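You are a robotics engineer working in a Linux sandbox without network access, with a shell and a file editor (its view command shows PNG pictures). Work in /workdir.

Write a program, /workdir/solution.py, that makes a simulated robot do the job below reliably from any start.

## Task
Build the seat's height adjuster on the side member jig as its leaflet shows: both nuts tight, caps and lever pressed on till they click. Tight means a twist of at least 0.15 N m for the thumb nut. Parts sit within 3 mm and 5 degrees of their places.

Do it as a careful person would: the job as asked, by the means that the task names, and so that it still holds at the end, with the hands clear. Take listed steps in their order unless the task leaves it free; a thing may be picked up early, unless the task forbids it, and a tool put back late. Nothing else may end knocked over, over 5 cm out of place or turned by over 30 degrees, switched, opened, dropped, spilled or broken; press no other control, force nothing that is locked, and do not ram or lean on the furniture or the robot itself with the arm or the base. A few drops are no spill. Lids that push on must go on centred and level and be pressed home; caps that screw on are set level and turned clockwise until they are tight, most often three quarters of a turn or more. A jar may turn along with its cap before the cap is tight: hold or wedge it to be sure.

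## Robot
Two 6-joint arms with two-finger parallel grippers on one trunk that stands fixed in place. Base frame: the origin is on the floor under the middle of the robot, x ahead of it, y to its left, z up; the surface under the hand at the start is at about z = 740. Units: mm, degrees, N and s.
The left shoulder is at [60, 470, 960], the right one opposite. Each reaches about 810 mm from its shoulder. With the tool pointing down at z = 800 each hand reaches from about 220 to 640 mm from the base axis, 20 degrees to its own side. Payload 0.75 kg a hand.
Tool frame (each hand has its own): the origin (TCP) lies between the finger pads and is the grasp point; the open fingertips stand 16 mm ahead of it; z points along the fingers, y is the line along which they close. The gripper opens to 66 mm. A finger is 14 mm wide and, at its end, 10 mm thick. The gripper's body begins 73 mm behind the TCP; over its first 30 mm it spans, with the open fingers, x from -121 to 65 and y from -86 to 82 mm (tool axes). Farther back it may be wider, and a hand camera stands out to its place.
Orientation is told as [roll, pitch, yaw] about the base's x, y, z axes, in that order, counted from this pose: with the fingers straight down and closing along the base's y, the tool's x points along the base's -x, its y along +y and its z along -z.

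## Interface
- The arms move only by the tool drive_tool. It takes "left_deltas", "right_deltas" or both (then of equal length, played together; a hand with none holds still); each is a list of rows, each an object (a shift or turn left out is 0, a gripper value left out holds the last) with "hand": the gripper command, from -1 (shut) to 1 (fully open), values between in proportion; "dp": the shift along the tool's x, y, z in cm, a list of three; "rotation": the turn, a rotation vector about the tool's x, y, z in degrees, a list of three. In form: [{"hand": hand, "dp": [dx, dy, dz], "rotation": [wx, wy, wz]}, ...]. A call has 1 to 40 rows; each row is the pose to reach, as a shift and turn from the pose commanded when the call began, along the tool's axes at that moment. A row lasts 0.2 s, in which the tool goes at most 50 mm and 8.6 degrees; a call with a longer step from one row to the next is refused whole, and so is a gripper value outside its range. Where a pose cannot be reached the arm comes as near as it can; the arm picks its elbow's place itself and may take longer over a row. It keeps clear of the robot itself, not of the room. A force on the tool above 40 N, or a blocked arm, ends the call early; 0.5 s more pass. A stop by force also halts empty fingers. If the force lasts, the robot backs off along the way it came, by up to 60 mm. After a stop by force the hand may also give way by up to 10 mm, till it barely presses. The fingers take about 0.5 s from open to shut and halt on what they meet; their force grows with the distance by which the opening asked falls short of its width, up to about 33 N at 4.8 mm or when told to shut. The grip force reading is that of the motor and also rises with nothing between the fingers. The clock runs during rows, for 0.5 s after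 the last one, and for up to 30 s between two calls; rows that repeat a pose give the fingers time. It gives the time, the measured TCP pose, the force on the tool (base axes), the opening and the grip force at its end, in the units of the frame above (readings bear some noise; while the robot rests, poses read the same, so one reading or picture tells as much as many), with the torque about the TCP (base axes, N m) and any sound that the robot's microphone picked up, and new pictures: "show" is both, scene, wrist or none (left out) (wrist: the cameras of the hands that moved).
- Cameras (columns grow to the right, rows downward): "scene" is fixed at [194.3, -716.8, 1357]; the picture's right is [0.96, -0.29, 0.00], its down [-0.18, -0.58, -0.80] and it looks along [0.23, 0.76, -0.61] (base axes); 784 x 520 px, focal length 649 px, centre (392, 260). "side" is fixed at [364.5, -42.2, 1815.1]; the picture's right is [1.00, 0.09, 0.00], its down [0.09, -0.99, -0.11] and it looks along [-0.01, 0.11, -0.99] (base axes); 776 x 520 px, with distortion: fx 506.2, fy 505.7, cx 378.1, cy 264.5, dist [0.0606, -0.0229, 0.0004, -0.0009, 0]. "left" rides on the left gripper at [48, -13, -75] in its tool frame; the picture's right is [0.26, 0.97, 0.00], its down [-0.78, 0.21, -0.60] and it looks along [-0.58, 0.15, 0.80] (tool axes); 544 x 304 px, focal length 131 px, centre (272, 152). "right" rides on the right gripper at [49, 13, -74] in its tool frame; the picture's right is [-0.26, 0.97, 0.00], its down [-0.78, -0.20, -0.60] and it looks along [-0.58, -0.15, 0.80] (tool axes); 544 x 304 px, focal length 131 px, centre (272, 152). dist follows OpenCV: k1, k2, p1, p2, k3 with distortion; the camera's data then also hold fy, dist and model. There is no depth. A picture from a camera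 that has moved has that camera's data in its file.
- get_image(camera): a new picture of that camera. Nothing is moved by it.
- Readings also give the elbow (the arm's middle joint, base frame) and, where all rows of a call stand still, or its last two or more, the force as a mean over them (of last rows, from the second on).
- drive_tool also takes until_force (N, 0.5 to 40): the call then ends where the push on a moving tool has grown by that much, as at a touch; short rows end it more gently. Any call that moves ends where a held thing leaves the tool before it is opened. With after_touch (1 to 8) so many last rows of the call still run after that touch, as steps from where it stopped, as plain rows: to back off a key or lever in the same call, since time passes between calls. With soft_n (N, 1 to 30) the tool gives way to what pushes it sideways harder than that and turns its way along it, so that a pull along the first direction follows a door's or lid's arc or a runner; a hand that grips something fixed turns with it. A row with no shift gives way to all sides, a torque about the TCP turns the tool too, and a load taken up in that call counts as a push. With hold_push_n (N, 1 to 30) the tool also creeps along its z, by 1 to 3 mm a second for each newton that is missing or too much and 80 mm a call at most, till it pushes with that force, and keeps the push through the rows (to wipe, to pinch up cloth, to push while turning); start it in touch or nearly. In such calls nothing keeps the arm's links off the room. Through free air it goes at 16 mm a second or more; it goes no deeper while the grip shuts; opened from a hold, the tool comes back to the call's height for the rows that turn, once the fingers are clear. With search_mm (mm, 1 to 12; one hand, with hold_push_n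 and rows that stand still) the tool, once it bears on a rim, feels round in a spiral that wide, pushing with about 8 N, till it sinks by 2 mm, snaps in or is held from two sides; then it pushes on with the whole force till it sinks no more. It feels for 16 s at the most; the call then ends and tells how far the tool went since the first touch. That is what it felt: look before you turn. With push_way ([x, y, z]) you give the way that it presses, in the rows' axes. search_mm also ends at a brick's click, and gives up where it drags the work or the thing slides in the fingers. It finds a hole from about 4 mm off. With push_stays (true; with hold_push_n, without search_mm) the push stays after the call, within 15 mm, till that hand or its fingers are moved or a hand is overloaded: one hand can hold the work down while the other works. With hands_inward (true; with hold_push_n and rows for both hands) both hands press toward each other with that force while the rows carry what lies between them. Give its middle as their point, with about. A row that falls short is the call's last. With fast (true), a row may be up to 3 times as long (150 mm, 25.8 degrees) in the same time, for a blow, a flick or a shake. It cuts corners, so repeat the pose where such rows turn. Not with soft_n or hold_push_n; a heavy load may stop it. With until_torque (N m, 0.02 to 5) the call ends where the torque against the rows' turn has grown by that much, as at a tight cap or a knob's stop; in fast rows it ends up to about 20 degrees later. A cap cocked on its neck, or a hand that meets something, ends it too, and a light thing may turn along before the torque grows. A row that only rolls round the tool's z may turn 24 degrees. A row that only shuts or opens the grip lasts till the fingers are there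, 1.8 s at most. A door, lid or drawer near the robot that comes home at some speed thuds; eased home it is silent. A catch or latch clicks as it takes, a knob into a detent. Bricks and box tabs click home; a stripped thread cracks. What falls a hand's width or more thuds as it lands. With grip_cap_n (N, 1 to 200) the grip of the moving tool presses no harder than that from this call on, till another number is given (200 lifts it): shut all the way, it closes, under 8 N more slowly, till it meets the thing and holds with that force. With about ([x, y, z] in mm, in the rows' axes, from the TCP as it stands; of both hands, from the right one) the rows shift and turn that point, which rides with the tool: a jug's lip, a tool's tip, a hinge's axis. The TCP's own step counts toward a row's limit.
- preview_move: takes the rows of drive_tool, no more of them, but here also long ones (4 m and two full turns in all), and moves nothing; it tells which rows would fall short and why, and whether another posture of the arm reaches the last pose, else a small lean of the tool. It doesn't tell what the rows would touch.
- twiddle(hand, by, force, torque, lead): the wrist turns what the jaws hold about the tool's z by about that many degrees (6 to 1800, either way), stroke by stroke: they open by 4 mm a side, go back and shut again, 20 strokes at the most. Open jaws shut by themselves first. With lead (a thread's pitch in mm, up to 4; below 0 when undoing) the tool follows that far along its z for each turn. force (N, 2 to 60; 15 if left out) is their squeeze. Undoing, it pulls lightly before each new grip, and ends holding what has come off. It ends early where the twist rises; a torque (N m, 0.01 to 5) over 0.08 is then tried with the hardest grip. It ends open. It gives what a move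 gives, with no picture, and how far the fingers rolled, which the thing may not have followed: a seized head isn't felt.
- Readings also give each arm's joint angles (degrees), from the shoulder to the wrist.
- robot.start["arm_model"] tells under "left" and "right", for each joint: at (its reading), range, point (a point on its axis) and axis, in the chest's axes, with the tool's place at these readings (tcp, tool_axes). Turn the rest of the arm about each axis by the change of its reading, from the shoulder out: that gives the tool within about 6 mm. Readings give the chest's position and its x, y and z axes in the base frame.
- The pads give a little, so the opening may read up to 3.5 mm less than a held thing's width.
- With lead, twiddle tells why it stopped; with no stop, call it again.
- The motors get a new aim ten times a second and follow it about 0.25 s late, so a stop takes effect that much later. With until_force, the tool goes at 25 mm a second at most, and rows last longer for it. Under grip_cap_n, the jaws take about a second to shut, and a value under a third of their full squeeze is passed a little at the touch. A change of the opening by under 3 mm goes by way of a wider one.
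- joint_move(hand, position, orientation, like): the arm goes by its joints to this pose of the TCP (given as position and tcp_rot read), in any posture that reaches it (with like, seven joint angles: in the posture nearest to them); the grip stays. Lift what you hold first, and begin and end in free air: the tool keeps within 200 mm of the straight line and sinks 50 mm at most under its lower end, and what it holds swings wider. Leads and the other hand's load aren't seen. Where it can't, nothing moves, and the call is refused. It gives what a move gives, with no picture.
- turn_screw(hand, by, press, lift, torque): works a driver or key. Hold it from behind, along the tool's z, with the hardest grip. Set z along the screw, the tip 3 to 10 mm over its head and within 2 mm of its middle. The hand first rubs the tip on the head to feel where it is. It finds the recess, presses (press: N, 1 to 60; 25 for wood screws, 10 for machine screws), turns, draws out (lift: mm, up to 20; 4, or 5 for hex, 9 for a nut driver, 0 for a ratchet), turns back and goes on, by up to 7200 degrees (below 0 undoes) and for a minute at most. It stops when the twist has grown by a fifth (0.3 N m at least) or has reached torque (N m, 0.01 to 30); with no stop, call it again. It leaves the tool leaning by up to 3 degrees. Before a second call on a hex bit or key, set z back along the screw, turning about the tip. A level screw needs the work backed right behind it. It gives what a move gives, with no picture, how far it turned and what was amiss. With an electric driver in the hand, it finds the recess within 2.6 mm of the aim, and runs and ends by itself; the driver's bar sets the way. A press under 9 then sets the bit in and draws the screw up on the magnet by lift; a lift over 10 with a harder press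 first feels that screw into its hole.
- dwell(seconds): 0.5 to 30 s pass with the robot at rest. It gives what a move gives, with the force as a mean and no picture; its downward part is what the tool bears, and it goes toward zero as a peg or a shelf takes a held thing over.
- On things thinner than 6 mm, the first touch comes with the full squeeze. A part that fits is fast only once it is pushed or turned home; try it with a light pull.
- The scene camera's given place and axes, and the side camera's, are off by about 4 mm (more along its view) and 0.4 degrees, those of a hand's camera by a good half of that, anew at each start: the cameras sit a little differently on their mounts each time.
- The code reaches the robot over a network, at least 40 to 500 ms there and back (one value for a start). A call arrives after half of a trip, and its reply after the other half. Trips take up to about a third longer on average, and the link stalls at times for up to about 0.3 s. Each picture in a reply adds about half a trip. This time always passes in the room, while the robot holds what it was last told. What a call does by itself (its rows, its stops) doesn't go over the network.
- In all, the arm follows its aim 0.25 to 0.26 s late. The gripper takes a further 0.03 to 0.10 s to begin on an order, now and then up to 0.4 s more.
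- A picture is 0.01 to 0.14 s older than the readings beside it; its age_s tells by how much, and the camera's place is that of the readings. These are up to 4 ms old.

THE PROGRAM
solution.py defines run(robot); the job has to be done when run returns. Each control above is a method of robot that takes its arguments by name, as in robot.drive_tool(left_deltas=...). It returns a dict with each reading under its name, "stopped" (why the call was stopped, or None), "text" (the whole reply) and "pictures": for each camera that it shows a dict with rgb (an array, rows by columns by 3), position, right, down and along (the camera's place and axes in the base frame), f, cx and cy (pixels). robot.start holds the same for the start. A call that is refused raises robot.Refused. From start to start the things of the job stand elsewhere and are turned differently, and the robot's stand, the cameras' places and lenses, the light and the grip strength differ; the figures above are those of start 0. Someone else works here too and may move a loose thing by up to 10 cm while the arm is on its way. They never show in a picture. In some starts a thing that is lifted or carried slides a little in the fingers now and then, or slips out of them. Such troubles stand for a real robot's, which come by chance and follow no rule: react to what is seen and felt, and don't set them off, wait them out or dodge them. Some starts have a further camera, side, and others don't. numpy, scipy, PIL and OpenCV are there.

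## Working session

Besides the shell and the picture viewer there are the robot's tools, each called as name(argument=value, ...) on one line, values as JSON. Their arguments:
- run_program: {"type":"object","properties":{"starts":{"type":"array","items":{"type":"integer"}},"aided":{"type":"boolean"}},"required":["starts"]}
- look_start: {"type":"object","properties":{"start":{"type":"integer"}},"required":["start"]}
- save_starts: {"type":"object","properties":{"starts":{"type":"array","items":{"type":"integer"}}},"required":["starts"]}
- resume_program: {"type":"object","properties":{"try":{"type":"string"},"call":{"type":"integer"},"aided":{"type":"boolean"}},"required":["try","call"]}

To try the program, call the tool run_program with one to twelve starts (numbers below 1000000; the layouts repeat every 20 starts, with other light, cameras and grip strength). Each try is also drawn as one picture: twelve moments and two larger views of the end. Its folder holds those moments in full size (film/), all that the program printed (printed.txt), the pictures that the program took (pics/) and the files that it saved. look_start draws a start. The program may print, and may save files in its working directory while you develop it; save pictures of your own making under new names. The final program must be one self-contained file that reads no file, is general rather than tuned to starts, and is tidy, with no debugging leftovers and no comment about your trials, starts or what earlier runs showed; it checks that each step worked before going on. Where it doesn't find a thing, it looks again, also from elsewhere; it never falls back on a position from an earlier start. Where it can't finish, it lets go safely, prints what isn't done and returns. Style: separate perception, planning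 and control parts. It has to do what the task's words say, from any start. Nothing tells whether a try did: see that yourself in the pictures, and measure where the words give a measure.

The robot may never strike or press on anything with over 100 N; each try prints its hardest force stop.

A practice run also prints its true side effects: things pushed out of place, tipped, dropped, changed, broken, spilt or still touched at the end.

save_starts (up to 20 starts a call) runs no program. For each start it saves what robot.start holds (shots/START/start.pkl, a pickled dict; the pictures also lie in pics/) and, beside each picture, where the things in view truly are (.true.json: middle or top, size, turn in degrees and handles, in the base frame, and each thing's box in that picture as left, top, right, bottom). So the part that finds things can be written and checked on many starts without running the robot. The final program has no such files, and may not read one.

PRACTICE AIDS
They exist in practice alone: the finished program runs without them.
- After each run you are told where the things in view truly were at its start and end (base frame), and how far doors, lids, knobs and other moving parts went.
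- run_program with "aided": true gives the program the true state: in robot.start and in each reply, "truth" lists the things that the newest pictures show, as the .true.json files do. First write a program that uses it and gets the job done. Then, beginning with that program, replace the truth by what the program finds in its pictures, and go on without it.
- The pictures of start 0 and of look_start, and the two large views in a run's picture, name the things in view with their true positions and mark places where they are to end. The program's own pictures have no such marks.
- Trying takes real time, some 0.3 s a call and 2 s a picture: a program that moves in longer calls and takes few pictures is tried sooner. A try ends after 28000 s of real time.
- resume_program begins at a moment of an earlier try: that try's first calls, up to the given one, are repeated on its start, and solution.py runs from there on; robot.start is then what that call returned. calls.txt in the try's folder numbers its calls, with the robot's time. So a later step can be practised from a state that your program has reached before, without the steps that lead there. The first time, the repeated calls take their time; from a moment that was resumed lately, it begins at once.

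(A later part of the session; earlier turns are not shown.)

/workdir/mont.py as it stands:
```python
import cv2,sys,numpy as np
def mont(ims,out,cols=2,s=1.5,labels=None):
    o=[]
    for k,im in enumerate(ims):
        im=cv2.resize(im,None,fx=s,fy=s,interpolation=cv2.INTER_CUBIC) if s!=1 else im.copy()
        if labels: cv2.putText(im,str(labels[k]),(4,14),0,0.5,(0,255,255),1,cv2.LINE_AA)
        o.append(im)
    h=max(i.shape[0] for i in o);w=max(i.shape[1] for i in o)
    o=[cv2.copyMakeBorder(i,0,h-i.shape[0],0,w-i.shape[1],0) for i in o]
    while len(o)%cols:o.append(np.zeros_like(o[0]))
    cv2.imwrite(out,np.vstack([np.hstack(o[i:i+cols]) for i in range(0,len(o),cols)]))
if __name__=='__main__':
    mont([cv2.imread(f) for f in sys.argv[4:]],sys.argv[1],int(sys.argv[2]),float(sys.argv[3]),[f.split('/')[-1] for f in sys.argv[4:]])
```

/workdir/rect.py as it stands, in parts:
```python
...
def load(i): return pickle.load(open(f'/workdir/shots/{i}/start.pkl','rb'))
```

```bash
cd /workdir; cat src/s4_plan.py src/s5_control.py; cat dev.py build.py; cat x2.py
```

```text
# ======================================================================================
# Planning
# ======================================================================================

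def sweep(kinematics, start, goal, pace):
    """Joints from one posture to another, with the wrist on a straight line."""
    first, last = kinematics.tool(start), kinematics.tool(goal)
    turning = max(abs(goal - start)[3:].max(), np.linalg.norm(twist_between(first, last)[3:]))
    effort = max(np.linalg.norm(last[:3, 3] - first[:3, 3]) / pace, turning / (6 * DEG))
    count = int(1.5 + 1.2 * effort)
    path = []
    for time in np.arange(1, count + 1) / count:
        share = time - 0.5 * np.sin(2 * np.pi * time) / (2 * np.pi)
        pointing = unit((1 - share) * first[:3, 2] + share * last[:3, 2])
        wrist = (1 - share) * kinematics.wrist(first) + share * kinematics.wrist(last)
        across = unit(np.cross(pointing, (1, 0, 0)))
        axes = np.transpose([np.cross(across, pointing), across, pointing])
        joints = kinematics.joints(pose(kinematics.shoulder + wrist + kinematics.hand * pointing,
                                        axes))
        roll = (1 - share) * (start[3] + start[5]) + share * (goal[3] + goal[5])
        joints[5] = roll - joints[3]
        path.append(joints)
    return path[:-1] + [goal]


def hand_pose(x, y, z, yaw=0.0, tilt=0.0):
    """The tool pointing down, turned by yaw, with its fingers tilted away from its camera."""
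    return pose((x, y, z), turn((0, 0, yaw)) @ turn((0, -tilt, 0)) @ TOOL_DOWN)


# ======================================================================================
# Control
# ======================================================================================

class Rig:
    """The robot, its latest readings and what is known of its errors."""

    def __init__(self, robot):
        self.robot, self.reply = robot, robot.start
        kinematics = {side: Kinematics(robot.start, side) for side in SIDES}
        self.calibration = Calibration(robot.start, kinematics)
        self.arms = {side: Arm(self, side, kinematics[side]) for side in SIDES}

    def call(self, control, **arguments):
        self.reply = getattr(self.robot, control)(**arguments)
        return self.reply


class Arm:
    """Moves one soft arm.

    A joint rests anywhere in a band round its aim that friction leaves it. `lean` is where
    the aim is taken to lie in that band, from -1 to 1; moves add what it takes to cross it.
    """
    ROW_SHIFT, ROW_TURN, MOST_ROWS = 45.0, 8.0 * DEG, 40

    def __init__(self, rig, side, kinematics):
        self.rig, self.side, self.kinematics = rig, side, kinematics
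        self.calibration = rig.calibration
        self.lean = np.zeros(6)

    # ---- readings

    @property
    def joints(self):
        return self.kinematics.joints(read_pose(self.rig.reply, self.side))

    @property
    def tool(self):
        return self.calibration.tool(self.side, self.joints)

    @property
    def gap(self):
        return self.rig.reply[self.side + "_finger_gap"]

    @property
    def force(self):
        return np.array(self.rig.reply[self.side + "_wrist_force"])

    def look(self):
        picture = self.rig.robot.get_image(camera=self.side)["pictures"][self.side]
        view = View(picture, self.side, self.joints, self.gap)
        mount = self.calibration.mount(self.side)
        view.cover_fingers(mount)
        view.camera = self.tool @ mount
        return view

    # ---- commands

    def aim(self, joints, lean):
        """The command under which the arm rests at these joints."""
        load = self.kinematics.leverage(joints)[0]
        droop = np.array([0, 0.2 - 1.65 * load, -0.35, 0, 0, 0])
        band = np.array([0.16, 0.45 + 0.75 * load, 0.4, 0.12, 0.16, 0.19])
        return joints + (droop + lean * band) * DEG

    def send(self, aims, gap=None, **options):
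        """Plays a list of joint aims; tells why it was stopped, if it was."""
        before = self.kinematics.tool(self.aim(self.joints, self.lean))
        poses, last = [], before
        for aim in aims:
            step = twist_between(last, self.kinematics.tool(aim))
            count = int(1 + max(np.linalg.norm(step[:3]) / self.ROW_SHIFT,
                                np.linalg.norm(step[3:]) / self.ROW_TURN))
            poses += [twisted(last, step * (k + 1) / count) for k in range(count)]
            last = poses[-1]
        for first in range(0, len(poses), self.MOST_ROWS):
            batch = poses[first:first + self.MOST_ROWS]
            rows = [self.row(twist_between(before, at), gap) for at in batch]
            stopped = self.drive(rows, **options)["stopped"]
            if stopped:
                return stopped
            before = batch[-1]
        return None

    @staticmethod
    def row(twist=np.zeros(6), gap=None):
        row = {"dp": (twist[:3] / 10).tolist(), "rotation": (twist[3:] / DEG).tolist()}
        if gap is not None:
            row["hand"] = float(np.clip(gap / 33 - 1, -1, 1))
        return row

    def drive(self, rows, **options):
        return self.rig.call("drive_tool", **{self.side + "_deltas": rows}, **options)

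    def follow(self, path, gap=None, **options):
        """Moves through a list of joint readings."""
        aims, lean, last = [], self.lean, self.joints
        for joints in path:
            lean = np.clip(lean + (joints - last) / (0.1 * DEG), -1, 1)
            aims.append(self.aim(joints, lean))
            last = joints
        stopped = self.send(aims + aims[-1:], gap, **options)
        self.lean = lean
        return stopped

    def way(self, tools, pace=30.0):
        """Joint readings from here through these true poses, easing in and out of each."""
        path, last = [], self.joints
        for tool in tools:
            goal = self.calibration.readings(self.side, tool)
            path += sweep(self.kinematics, last, goal, pace)
            last = goal
        return path

    def move(self, *tools, gap=None, pace=30.0):
        stopped = self.follow(self.way(tools, pace), gap)
        if stopped:
            raise Trouble(f"the {self.side} arm was stopped: {stopped}")

    def nudge(self, step, **options):
        """A small joint step that rather falls short than overshoots."""
        joints, way = self.joints, np.sign(step) * (abs(step) > 0.01 * DEG)
        lean = np.where(way == 0, self.lean, np.where(way * self.lean > 0, way, 0.6 * way))
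        aim = self.aim(joints + step, lean)
        stopped = self.send([aim, aim], **options)
        moved = (self.joints - joints) * way > 0.02 * DEG
        self.lean = np.where(way == 0, self.lean, np.where(moved, way, 0.6 * way))
        return stopped

    def step_toward(self, point, goal, slack=0.0):
        """The joint step that takes a point of the tool to a goal without the sticky wrist.

        The shoulder is not turned back for a height that is within the slack.
        """
        joints = self.joints
        for free in ([0, 1, 2], [0, 2]):
            step = np.zeros(6)
            for _ in range(3):
                true = self.calibration.true_joints(self.side, joints + step)
                tool, twists = self.kinematics.frames(true)
                place = carry(tool, point)
                slopes = twists[:3] + np.cross(twists[3:].T, place).T
                miss = goal - place
                step[free] += np.linalg.solve(slopes[:len(free), free], miss[:len(free)])
            if len(free) == 3:
                whole = step
                if step[1] * self.lean[1] >= 0:
                    return whole
        return step if abs(miss[2]) < slack else whole

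    def settle(self, point, goal, tolerance=0.4, slack=1.5):
        """Brings a point of the tool to a goal by small steps; tells whether it got there."""
        for attempt in range(10):
            miss = goal - carry(self.tool, point)
            if np.hypot(*miss[:2]) < tolerance * (1 + attempt / 8) and abs(miss[2]) < slack:
                return True
            if self.nudge(self.step_toward(point, goal, 0.9 * slack)):
                break
        return False

    def grip(self, gap, **options):
        self.drive([self.row(gap=gap)], **options)
# ---- development hooks
import pickle as _pickle, time as _time
LOG=[];_T0=_time.time()
def note(*a):
    with open('notes.txt','a') as f: print(len(LOG),*[np.round(x,2) if isinstance(x,(np.ndarray,float,np.floating)) else x for x in a],file=f)
np.set_printoptions(precision=2,suppress=True,linewidth=200)
_call=Rig.call;NCALL=[0]
def _logged(self,control,**k):
    r=_call(self,control,**k);NCALL[0]+=1
    LOG.append(dict(kind='call',n=NCALL[0],control=control,args=k,reply={a:b for a,b in r.items() if a not in('pictures',)}));return r
Rig.call=_logged
_look=Arm.look
def _looked(self):
    v=_look(self);NCALL[0]+=1;v.index=len(LOG)
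    LOG.append(dict(kind='view',n=NCALL[0],side=self.side,picture=dict(rgb=v.rgb,f=v.focal,cx=v.centre[0]+.5,cy=v.centre[1]+.5),joints=v.joints,gap=v.gap,camera=v.camera,values=self.calibration.values.copy()));return v
Arm.look=_looked
def save(rig):
    st=dict(rig.robot.start);st['pictures']={k:{a:b for a,b in p.items() if a!='rgb'} for k,p in st.get('pictures',{}).items()}
    _pickle.dump(dict(log=LOG,start=st,values=rig.calibration.values,sightings=rig.calibration.sightings),open('log.pkl','wb'));note('wall',_time.time()-_T0,'t',rig.reply['t'])
import sys,glob
def core(upto='9'): return ''.join(open(f).read() for f in sorted(glob.glob('/workdir/src/s*.py')) if f.split('/')[-1][1]<=upto)
if __name__=='__main__':
    open('/workdir/core.py','w').write(core())
    open('/workdir/solution.py','w').write(core()+''.join('\n\n'+open(f).read() for f in sys.argv[1:]))
def sign_of(side): return 1 if side=='left' else -1
def park(arm):
    s=sign_of(arm.side);arm.move(hand_pose(380,560*s,940,0),gap=66,pace=40)
def sight(arm,first=False):
    C=arm.calibration;v=arm.look();at,cov=C.expect(arm.side,v.joints)
    f=first_jig_fit(v,at,cov) if first else v.fit(JIG,at,cov,(8,6,4,3,2,1.5))
    d=twist_between(inverse(C.mount(arm.side)@at),inverse(C.mount(arm.side)@f.pose))
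    note('jig',arm.side,f.seen,f.agreement,d[:3],d[3:]/DEG)
    if f.agreement>.7 and f.seen>60:C.add(arm.side,v.joints,f)
    v.camera=arm.tool@C.mount(arm.side)
    return v
def calibrate(arm):
    s=sign_of(arm.side);C=arm.calibration
    arm.move(hand_pose(420,70*s,950,15*s*DEG),gap=66)
    v=sight(arm,True)
    at,cov=C.expect(arm.side);f=v.fit(Fingers(v.gap),at,cov,(8,6,4,3,2,1.5));note('fingers',f.agreement)
    if f.agreement>.85:C.add(arm.side,None,f)
    for dx,dy,z,yaw,tilt in ((10,60,900,-20,0),(-30,-20,870,-75,0),(-10,40,860,-50,20),(20,60,850,50,0)):
        j=C.jig[:3,3];T=hand_pose(j[0]+dx,j[1]+dy*s,z,yaw*s*DEG,tilt*DEG)
        if np.linalg.norm(arm.kinematics.wrist(T))>590: note('skip');continue
        arm.move(T,pace=40);sight(arm)
def run(robot):
    rig=Rig(robot);rng=np.random.default_rng(int(robot.start['left_position'][0]))
    try:
        L,R=rig.arms['left'],rig.arms['right']
        L.move(hand_pose(380,max(300,L.tool[1,3]),L.tool[2,3]))
        park(R)
        for arm in (L,R):
            calibrate(arm);s=sign_of(arm.side);K=arm.kinematics;C=rig.calibration;Q=[];v=arm.look()
            while len(Q)<26:
                T=hand_pose(rng.uniform(220,480),s*rng.uniform(-150,460),rng.uniform(845,930),rng.uniform(-np.pi,np.pi),rng.choice([0,0,15,25,35])*DEG)
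                q=K.joints(T)
                if np.linalg.norm(K.wrist(T))>595 or q[4]<22*DEG or q[4]>120*DEG or abs(q[3])>50*DEG or abs(q[5])>130*DEG or q[2]>150*DEG:continue
                if v.visible(JIG,inverse(T@C.mount(arm.side))@C.jig).sum()<300: continue
                Q.append((T,q))
            while Q:
                k=np.argmin([abs((q-arm.joints)*[2,2,2,1,1,1]).max() for T,q in Q]);T,q=Q.pop(k)
                arm.move(T,pace=40);sight(arm);note('at',twist_between(T,arm.tool)[:3],twist_between(T,arm.tool)[3:]/DEG)
            park(arm)
    finally: save(rig)
```

```bash
cd /workdir; cat dv.py pfit.py lay.py t8.py; ls start0/pics shots/0 shots/0/pics; python3 -c "
import json;print(json.dumps(json.load(open('shots/0/pics/000_side.true.json')),indent=0)[:3500])"
```

```text
# offline helpers
import build,pickle,sys
open('/workdir/core.py','w').write(build.core())
from core import *
from mont import mont
np.set_printoptions(precision=2,suppress=True,linewidth=200)
def shot(s): return pickle.load(open(f'/workdir/shots/{s}/start.pkl','rb'))
def mkview(rep,h,K): return View(rep['pictures'][h],h,K[h].joints(read_pose(rep,h)),rep[h+'_finger_gap'])
def draw(v,items=(),s=3,crop=None,cover=False,gamma=1):
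    im=(255*(v.rgb[:,:,::-1]/255.)**gamma).astype(np.uint8)
    if cover: im=im.copy(); im[v.covered>0,0]=150
    im=cv2.resize(im,None,fx=s,fy=s,interpolation=cv2.INTER_CUBIC)
    for i,(sh,at,*o) in enumerate(items):
        P=carry(at,sh.points[v.visible(sh,at,*o)])
        for u in v.pixels(P): cv2.circle(im,tuple(np.round(((u+.5)*s-.5)*16).astype(int).tolist()),14,[(0,255,255),(255,0,255),(255,255,0)][i%3],-1,cv2.LINE_AA,4)
    return im if crop is None else im[int(max(0,crop[1])*s):int(crop[3]*s),int(max(0,crop[0])*s):int(crop[2]*s)]
def getrun(name):
    d=pickle.load(open(f'/workdir/runs/{name}/log.pkl','rb'));st=d['start']
    K={h:Kinematics(st,h) for h in SIDES};C=Calibration(st,K);C.values=d['values'];C.sightings=d['sightings'];V={}
    for i,e in enumerate(d['log']):
        if e['kind']=='view':
            v=View(e['picture'],e['side'],e['joints'],e['gap']);m=C.mount(v.side);v.cover_fingers(m);v.camera=C.tool(v.side,v.joints)@m;v.e=e;V[i]=v
    return d,C,V
def around(v,p,r=60,s=4,items=(),gamma=.8):
    u=v.pixels(carry(inverse(v.camera),np.array([p],float)))[0];return draw(v,items,s,(u[0]-r,u[1]-r*.75,u[0]+r,u[1]+r*.75),gamma=gamma)
def refit(C,V,fingers=True):
    C.sightings=[];K=C.kinematics
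    for h in SIDES:
        for v in [v for v in V.values() if v.side==h and v.gap>60][:3]:
            at,cov=C.expect(h);f=v.fit(Fingers(v.gap),at,cov,(8,6,4,3,2,1.5))
            if f.agreement>.85:C.sightings.append((h,None,f.pose,np.linalg.solve(np.eye(6)+f.information@C.wobble(h,f.pose),f.information),f.pull*0))
    fits=[]
    for v in V.values():
        at,cov=C.expect(v.side,v.joints);f=v.fit(JIG,at,C.wobble(v.side,at)*25,(3,2,1.5))
        if f.agreement>.7 and f.seen>60: fits.append((v,f))
    for v,f in fits:
        blur=np.eye(6)+f.information@C.wobble(v.side,f.pose);C.sightings.append((v.side,v.joints,f.pose,np.linalg.solve(blur,f.information),np.linalg.solve(blur,f.pull)))
    for _ in range(4): C.add(v.side,v.joints,Fit(f.pose))
    for v in V.values(): v.camera=C.tool(v.side,v.joints)@C.mount(v.side)
def ortho(v,T,z,x0,x1,y0,y1,res=.2,grid=10):
    x,y=np.meshgrid(np.arange(x0,x1,res),np.arange(y1,y0,-res));u=v.pixels(carry(inverse(v.camera)@T,np.dstack([x,y,0*x+z]))).astype(np.float32)
    im=cv2.remap((255*(v.rgb[:,:,::-1]/255.)**.8).astype(np.uint8),u[...,0],u[...,1],cv2.INTER_CUBIC)
    for a in range(int(np.ceil(x0/grid))*grid,x1,grid):
        for b in range(int(np.ceil(y0/grid))*grid,y1,grid): cv2.circle(im,(int((a-x0)/res),int((y1-b)/res)),2 if a==0 or b==0 else 1,(0,0,255),-1)
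    return im
from dv import *
def hull(*o): return cv2.convexHull(np.vstack(o).astype(np.float32))[:,0].astype(float)
def groups(layers,sh,spacing):
    G=[];N=[]
    for k,(o,_,e) in enumerate(layers):
        pl,w=along_outline(np.asarray(o,float),spacing);n=w[:,::-1]*(1,-1)
        if cv2.contourArea(np.float32(o),True)<0:n=-n
        lo,hi=np.sort([sh.height_at(pl+s*n) for s in(-.4,.4)],axis=0);wall=hi>lo+.1
        for name in('rim','foot'):
            if name in e: G+=[f'{k}{name}']*wall.sum();N.append(n[wall])
    return np.array(G),np.c_[np.vstack(N),np.zeros(len(G))]
def refine(layers,views,T0,spacing=1.5,round_=False,dz=0):
    sh=Shape(layers,spacing);G,N=groups(layers,sh,spacing);names=list(dict.fromkeys(G));gi=np.array([names.index(g) for g in G])
    x=np.zeros((len(names),2));P0=sh.points.copy();A=[inverse(v.camera)@T0 for v in views];out=[]
    # shared start
    A=[v.fit(sh,a,spread((8,8,.5),(.2,.2,.01 if round_ else 3)),(8,6,4,3,2)).pose for v,a in zip(views,A)];E=[a.copy() for a in A]
    Tm=np.mean([(v.camera@a)[:3,3] for v,a in zip(views,A)],0);print('scatter',*[(v.camera@a)[:3,3]-Tm for v,a in zip(views,A)])
    for i,v in enumerate(views): W=v.camera@A[i];W[:3,3]=np.r_[Tm[:2],T0[2,3]];E[i]=inverse(v.camera)@W
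    pr=np.linalg.inv(spread((.6,.6,.4),(.15,.15,.01 if round_ else 1)));ng=len(names)*2
    for r in(2.5,2,1.5,1.5,1.2,1.2,1.2):
        n=ng+6*len(views);H=np.zeros((n,n));b=np.zeros(n);H[:ng,:ng]=np.diag(np.tile([1/1.,1/2.**2],len(names)));b[:ng]=-H[:ng,:ng]@x.ravel();st={g:[] for g in names}
        for i,v in enumerate(views):
            sh.points=P0;k=v.visible(sh,A[i]);P=(P0+N*x[gi,:1]+np.outer(x[gi,1],[0,0,1]))[k];at=A[i]
            u=v.pixels(carry(at,P));nn=unit(v.pixels(carry(at,P+.1*sh.directions[k]))-u)[:,::-1]*(1,-1);d,f=v.nearest_edges(u,nn,r)
            s=carry(at,P);fl=s[:,:2]/s[:,2:];S=(np.c_[nn,-(fl*nn).sum(1)]*v.focal/s[:,2:])@at[:3,:3]
            J=np.zeros((len(P),n));o=ng+6*i;J[:,o:o+6]=np.c_[S,np.cross(P,S)];J[np.arange(len(P)),2*gi[k]]=(S*N[k]).sum(1);J[np.arange(len(P)),2*gi[k]+1]=S[:,2]
            w=f/(.4*(1+(d/(.35*r))**2))**2;H+=J.T@(J*w[:,None]);b+=J.T@(w*d);H[o:o+6,o:o+6]+=pr;b[o:o+6]-=pr@twist_between(E[i],at)
            for g,dd,ff in zip(G[k],d,f): st[g].append(abs(dd) if ff else 9)
        z=np.linalg.solve(H,b);x+=z[:ng].reshape(-1,2);A=[twisted(a,z[ng+6*i:ng+6*i+6]) for i,a in enumerate(A)]
    sd=np.sqrt(np.diag(np.linalg.inv(H)))
    for j,g in enumerate(names): print('  ',g,'z0 %.1f'%np.median(P0[gi==j,2]),'grow %.2f dz %.2f (+-%.2f)'%(*x[j],sd[2*j+1]),'n',len(st[g]),'ok %.2f'%np.mean(np.array(st[g]+[9])<.5))
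    return sh,A
def sector():
    return hull(disc(-49.8,0,15.6),disc(-49.8,0,49.5,-131,-84))
L={
'pivot bush':[(disc(0,0,12),2,'rim'),(disc(0,0,8),9,'foot rim'),(disc(0,0,7),10,''),(disc(0,0,5.3),0,'rim')],
'retaining cap':[(disc(0,0,12),12.5,'rim foot'),(disc(0,0,10.3),14,'rim')],
'thumb nut':[(disc(0,0,10.6),16,'rim foot'),(disc(0,0,4),0,'rim')],
'hub cap':[(disc(0,0,13),12.3,'rim foot'),(disc(0,0,11.2),14,'rim')],
'front link':[(box(-49.8,49.8,-10.7,10.7),6,'rim foot')]+[(disc(x,0,15.8),6,'rim foot') for x in(-49.8,49.8)]+[(disc(x,0,8.5),0,'rim') for x in(-49.8,49.8)],
'toothed link':[(box(-49.8,49.8,-10.9,10.9),6,'rim foot'),(disc(49.8,0,15.8),6,'rim foot'),(disc(-49.8,0,15.8),6,'rim foot'),(sector(),6,'rim foot'),(np.vstack([[-49.8,0],disc(-49.8,0,52,-131,-84)]),6,'')]+[(disc(x,0,8.5),0,'rim') for x in(-49.8,49.8)],
'ratchet unit':[(disc(0,0,26.3),28,'rim')]+[(hull(disc(0,0,11),disc(x,12,11)),28,'rim') for x in(-36,36)]+[(disc(x,12,4.8),0,'rim') for x in(-36,36)]+[(box(-3.8,3.8,-5.8,5.8),41,'rim')],
'height lever':[(box(0,70,-9,9),10,'rim foot'),(hull(*[disc(x,y,9) for x in(74,119) for y in(-4,4)]),10,'rim foot'),(disc(0,0,19),16,'rim foot'),(disc(0,0,13.4),12,'rim'),(box(-6.5,6.5,-4.5,4.5),0,'rim')]}
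if __name__=='__main__':
    truth,V=pickle.load(open('v7.pkl','rb'));T={}
    for t in truth: T.setdefault(t['name'],t)
    ims=[]
    for n in sys.argv[1:] or L:
        t=T[n];F=level_pose(*t['centre'][:2],t['foot_top_z'][0]-1.2,t['yaw']*DEG)
        F=F@{'toothed link':level_pose(9.5,15.5,0),'front link':level_pose(0,-5,0),'ratchet unit':level_pose(0,0,0,np.pi/2)@level_pose(-3,0,0),'height lever':level_pose(50,0,0,np.pi)}.get(n,np.eye(4))
        if t['size'][0]<40: F[:2,3]+=(-1.5,-1)
        sh=Shape(L[n]);vs=[v for v in V.values() if np.linalg.norm(v.camera[:3,3]-F[:3,3])<215 and v.visible(sh,inverse(v.camera)@F).sum()>.4*len(sh.points)]
        vs=[v for v in vs if (f:=v.fit(sh,inverse(v.camera)@F,spread((8,8,.5),(.2,.2,3)),(8,6,4,3,2))).agreement>.5 and np.linalg.norm((v.camera@f.pose-F)[:3,3])<6][:10]
        print(n,len(vs));sh,A=refine(L[n],vs,F,round_=t['size'][0]<40)
        big=t['size'][0]>40
        if big: ims+=[around(v,(v.camera@a@[40*(n=='height lever'),0,5,1])[:3],100,3,[(sh,a)]) for v,a in list(zip(vs,A))[:3]]
    if ims: mont(ims,'v/a.png',3,1)
import json,glob,numpy as np,cv2
def truth(s):
    T={}
    for f in sorted(glob.glob(f'/workdir/shots/{s}/pics/*.true.json')):
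        for t in json.load(open(f))['things']: T[(t['name'],tuple(t['centre']))]=t
    return list(T.values())
if __name__=='__main__':
    from mont import mont
    ims=[];names=set()
    for s in range(20):
        im=np.full((300,480,3),255,np.uint8);k=.36
        px=lambda x,y:(int((600-y)*k),int((930-x)*k))
        for sy in(470,-470): cv2.circle(im,px(60,sy),int(598*k),(200,200,200))
        for t in truth(s):
            names.add((t['name'],tuple(t['size']),t['foot_top_z'][0]))
            x,y,_=t['centre'];a=np.radians(t['yaw']);R=np.array([[np.cos(a),-np.sin(a)],[np.sin(a),np.cos(a)]])
            P=np.array([[-1,-1],[1,-1],[1,1],[-1,1]])*np.array(t['size'][:2])/2@R.T+[x,y]
            c={'retaining cap':(0,0,255),'pivot bush':(255,160,0),'thumb nut':(0,160,200),'hub cap':(200,0,200),'toothed link':(0,160,200),'ratchet unit':(0,130,0)}.get(t['name'],(0,0,0))
            cv2.polylines(im,[np.array([px(*p) for p in P])],True,c)
        cv2.rectangle(im,(0,0),(479,299),(0,0,0));cv2.putText(im,str(s),(5,290),0,.6,(0,0,0));ims.append(im)
    mont(ims,'v/a.png',4,1);print(*sorted(names),sep='\n')
from dv import *
import json,collections
S=collections.defaultdict(list)
for s in range(20):
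    st=shot(s);K={h:Kinematics(st,h) for h in SIDES};C=Calibration(st,K)
    for h in SIDES:
        v=mkview(st,h,K);v.cover_fingers(C.mount(h));c=relative_colours(v)
        for t in json.load(open(f'shots/{s}/pics/000_{h}.true.json'))['things']:
            l,tp,r,b=t['box']
            if v.covered[tp:b+1,l:r+1].any() or min(l,tp)<2 or r>541: continue
            x,y=(l+r)//2,(tp+b)//2;p=c[tp:b+1,l:r+1].reshape(-1,3)
            if t['name']=='toothed link':p=p[p[:,2]<-.15]
            elif t['name']=='front link':p=p[p[:,0]<-.4]
            else:p=p[np.hypot(p[:,1],p[:,2])>.1]
            if len(p)>3:S[t['name']].append(np.percentile(p,[25,50,75],axis=0))
for n,a in S.items():
    a=np.array(a);print('%-16s'%n[:16],len(a),*['%s[%.2f %.2f %.2f | %.2f %.2f]'%(k,*np.percentile(a[:,1,i],[0,50,100]),np.median(a[:,0,i]),np.median(a[:,2,i])) for i,k in enumerate('SRB')])
ims=[]
for n in('008_start0','008_start9','008_start14'):
    d,C,V=getrun(n)
    for v in [list(V.values())[k] for k in(22,52)]:
        c=relative_colours(v);ims+=[v.rgb[:230,:,::-1],np.clip(np.dstack([c[...,2]*400+128,c[...,0]*100+128,c[...,1]*400+128]),0,255).astype(np.uint8)[:230],cv2.cvtColor(np.clip(np.hypot(c[...,1],c[...,2])*1500,0,255).astype(np.uint8),8)[:230]]
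mont(ims,'v/a.png',3,1)
shots/0:
pics
start.pkl

shots/0/pics:
000_left.json
000_left.png
000_left.true.json
000_right.json
000_right.png
000_right.true.json
000_scene.json
000_scene.png
000_scene.true.json
000_side.json
000_side.png
000_side.true.json

start0/pics:
000_left.json
000_left.png
000_right.json
000_right.png
000_scene.json
000_scene.png
000_side.json
000_side.png
{
"time_s": 0.0,
"things": [
{
"name": "pivot bush",
"centre": [
364.0,
300.0,
745.0
],
"size": [
24.0,
24.0,
10.0
],
"yaw": 172.0,
"tilt": 0,
"foot_top_z": [
740.0,
750.0
],
"box": [
386,
161,
397,
171
]
},
{
"name": "pivot bush",
"centre": [
306.0,
288.0,
745.0
],
"size": [
24.0,
24.0,
10.0
],
"yaw": -123.0,
"tilt": 0,
"foot_top_z": [
740.0,
750.0
],
"box": [
359,
163,
371,
174
]
},
{
"name": "front link",
"centre": [
505.0,
277.0,
755.0
],
"size": [
131.0,
32.0,
6.0
],
"yaw": -79.0,
"tilt": 0,
"foot_top_z": [
752.0,
758.0
],
"box": [
446,
150,
467,
210
]
},
{
"name": "toothed link",
"centre": [
537.0,
100.0,
755.0
],
"size": [
152.0,
70.0,
6.0
],
"yaw": -79.0,
"tilt": 0,
"foot_top_z": [
752.0,
758.0
],
"box": [
445,
229,
486,
298
]
},
{
"name": "ratchet unit",
"centre": [
524.0,
-85.0,
760.0
],
"size": [
53.0,
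94.0,
41.0
],
"yaw": -94.0,
"tilt": 0,
"foot_top_z": [
740.0,
781.0
],
"box": [
441,
338,
478,
365
]
},
{
"name": "retaining cap",
"centre": [
277.0,
397.0,
747.0
],
"size": [
24.0,
24.0,
14.0
],
"yaw": 39.0,
"tilt": 0,
"foot_top_z": [
740.0,
754.0
],
"box": [
350,
112,
362,
125
]
},
{
"name": "retaining cap",
"centre": [
333.0,
370.0,
747.0
],
"size": [
24.0,
24.0,
14.0
],
"yaw": -93.0,
"tilt": 0,
"foot_top_z": [
740.0,
754.0
],
"box": [
375,
126,
386,
139
]
},
{
"name": "retaining cap",
"centre": [
380.0,
247.0,
747.0
],
"size": [
24.0,
24.0,
14.0
],
"yaw": 2.0,
"tilt": 0,
"foot_top_z": [
740.0,
754.0
],
"box": [
391,
183,
402,
196
]
},
{
"name": "retaining cap",
"centre": [
255.0,
311.0,
747.0
],
"size": [
24.0,
24.0,
14.0
],
"yaw": -93.0,
"tilt": 0,
"foot_top_z": [
740.0,
754.0
],
"box": [
337,
150,
348,
162
]
},
{
"name": "thumb nut",
"centre": [
398.0,
-147.0,
748.0
],
"size": [
22.0,
22.0,
16.0
],
"yaw": -121.0,
"tilt": 0,
"foot_top_z": [
740.0,
756.0
],
"box": [
384,
370,
395,
382
]
},
{
"name": "thumb nut",
"centre": [
354.0,
-314.0,
748.0
],
"size": [
22.0,
22.0,
16.0
],
"yaw": 51.0,
"tilt": 0,
"foot_top_z": [
740.0,
756.0
],
"box": [
355,
452,
367,
465
]
},
{
"name": "height lever",
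"centre": [
569.0,
-170.0,
748.0
],
"size": [
147.0,
38.0,
16.0
],
"yaw": -13.0,
"tilt": 0,
"foot_top_z": [
740.0,
756.0
],
"box": [
437,
378,
507,
414
]
},
{
"name": "hub cap",
"centre": [
317.0,
-188.0,
747.0
],
"size": [
26.0,
26.0,
14.0
],
"yaw": -75.0,
"tilt": 0,
"foot_top_z": [
740.0,
754.0
],
"box": [
342,
385,
354,
399
]
},
{
"name": "link pad",
"centre": [
523.0,
182.0,
746.0
],
"size": [
340.0,
90.0,
12.0
],
"yaw": -79.0,
"tilt": 0,
"foot_top_z": [
740.0,
752.0
],
"box": [
431,
147,
491,
306
]
},
{
"name": "height adjuster leaflet",
"centre": [
725.0,
135.0,
873.0
],
"size": [
420.0,
193.0,
265.0
],
"yaw": -90.0,
"tilt": 0,
"foot_top_z": [
740.0,
1005.0
],
"box": [
504,
110,
651,
369
]
}
]
}
```

View /workdir/start0/pics/000_scene.png

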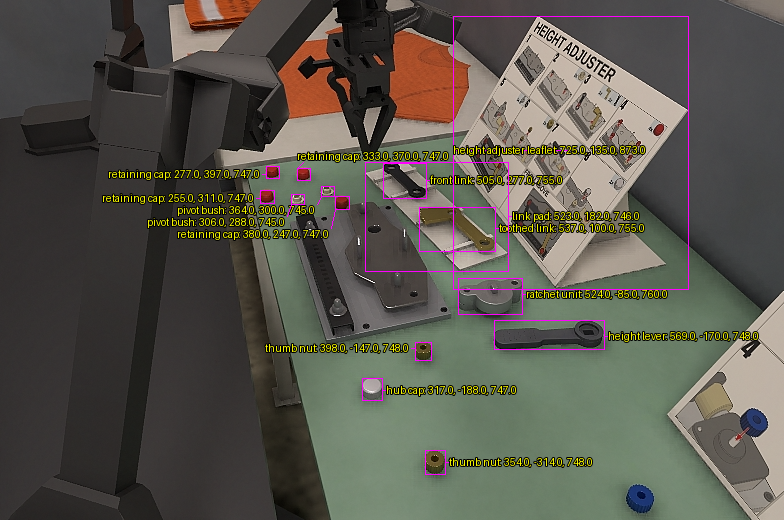

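View /workdir/start0/pics/000_side.png

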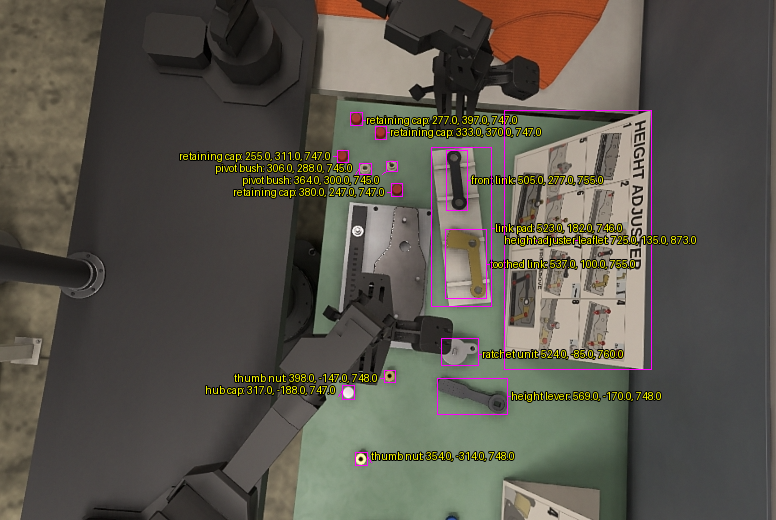

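```bash
cd /workdir; sed -i "s/            l,tp,r,b=t\['box'\]/            if 'box' not in t: continue\n            l,tp,r,b=t['box']/" t8.py; python3 t8.py; python3 lay.py >/dev/null; cp v/a.png v/lay.png; python3 t8.py >/dev/null
```

```text
pivot bush       53 S[-0.19 0.07 0.29 | -0.12 0.20] R[0.13 0.18 0.21 | 0.15 0.20] B[-0.01 0.01 0.06 | -0.01 0.02]
toothed link     3 S[-0.42 -0.39 -0.19 | -0.47 -0.35] R[0.24 0.27 0.28 | 0.25 0.28] B[-0.37 -0.37 -0.18 | -0.41 -0.27]
ratchet unit     15 S[-0.49 -0.22 0.01 | -0.26 -0.17] R[0.10 0.16 0.17 | 0.13 0.17] B[0.09 0.13 0.15 | 0.11 0.14]
retaining cap    114 S[-1.32 -0.83 -0.49 | -0.96 -0.47] R[0.49 0.97 1.29 | 0.41 1.21] B[-0.05 -0.01 0.04 | -0.04 0.01]
thumb nut        51 S[-0.73 -0.06 0.38 | -0.47 -0.00] R[0.11 0.19 0.23 | 0.12 0.24] B[-0.44 -0.26 -0.01 | -0.33 -0.18]
height lever     14 S[-0.61 -0.53 -0.43 | -0.66 -0.49] R[0.11 0.14 0.14 | 0.11 0.15] B[0.16 0.17 0.18 | 0.14 0.18]
hub cap          30 S[-0.02 0.24 0.43 | 0.10 0.28] R[0.09 0.16 0.20 | 0.13 0.18] B[0.08 0.13 0.19 | 0.11 0.14]
front link       16 S[-1.32 -1.16 -0.76 | -1.29 -0.73] R[0.14 0.18 0.19 | 0.17 0.19] B[0.11 0.12 0.19 | 0.10 0.15]
knurled nut      2 S[-0.74 -0.73 -0.73 | -1.03 -0.47] R[-0.28 -0.26 -0.25 | -0.40 -0.12] B[0.53 0.57 0.62 | 0.26 0.72]
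```

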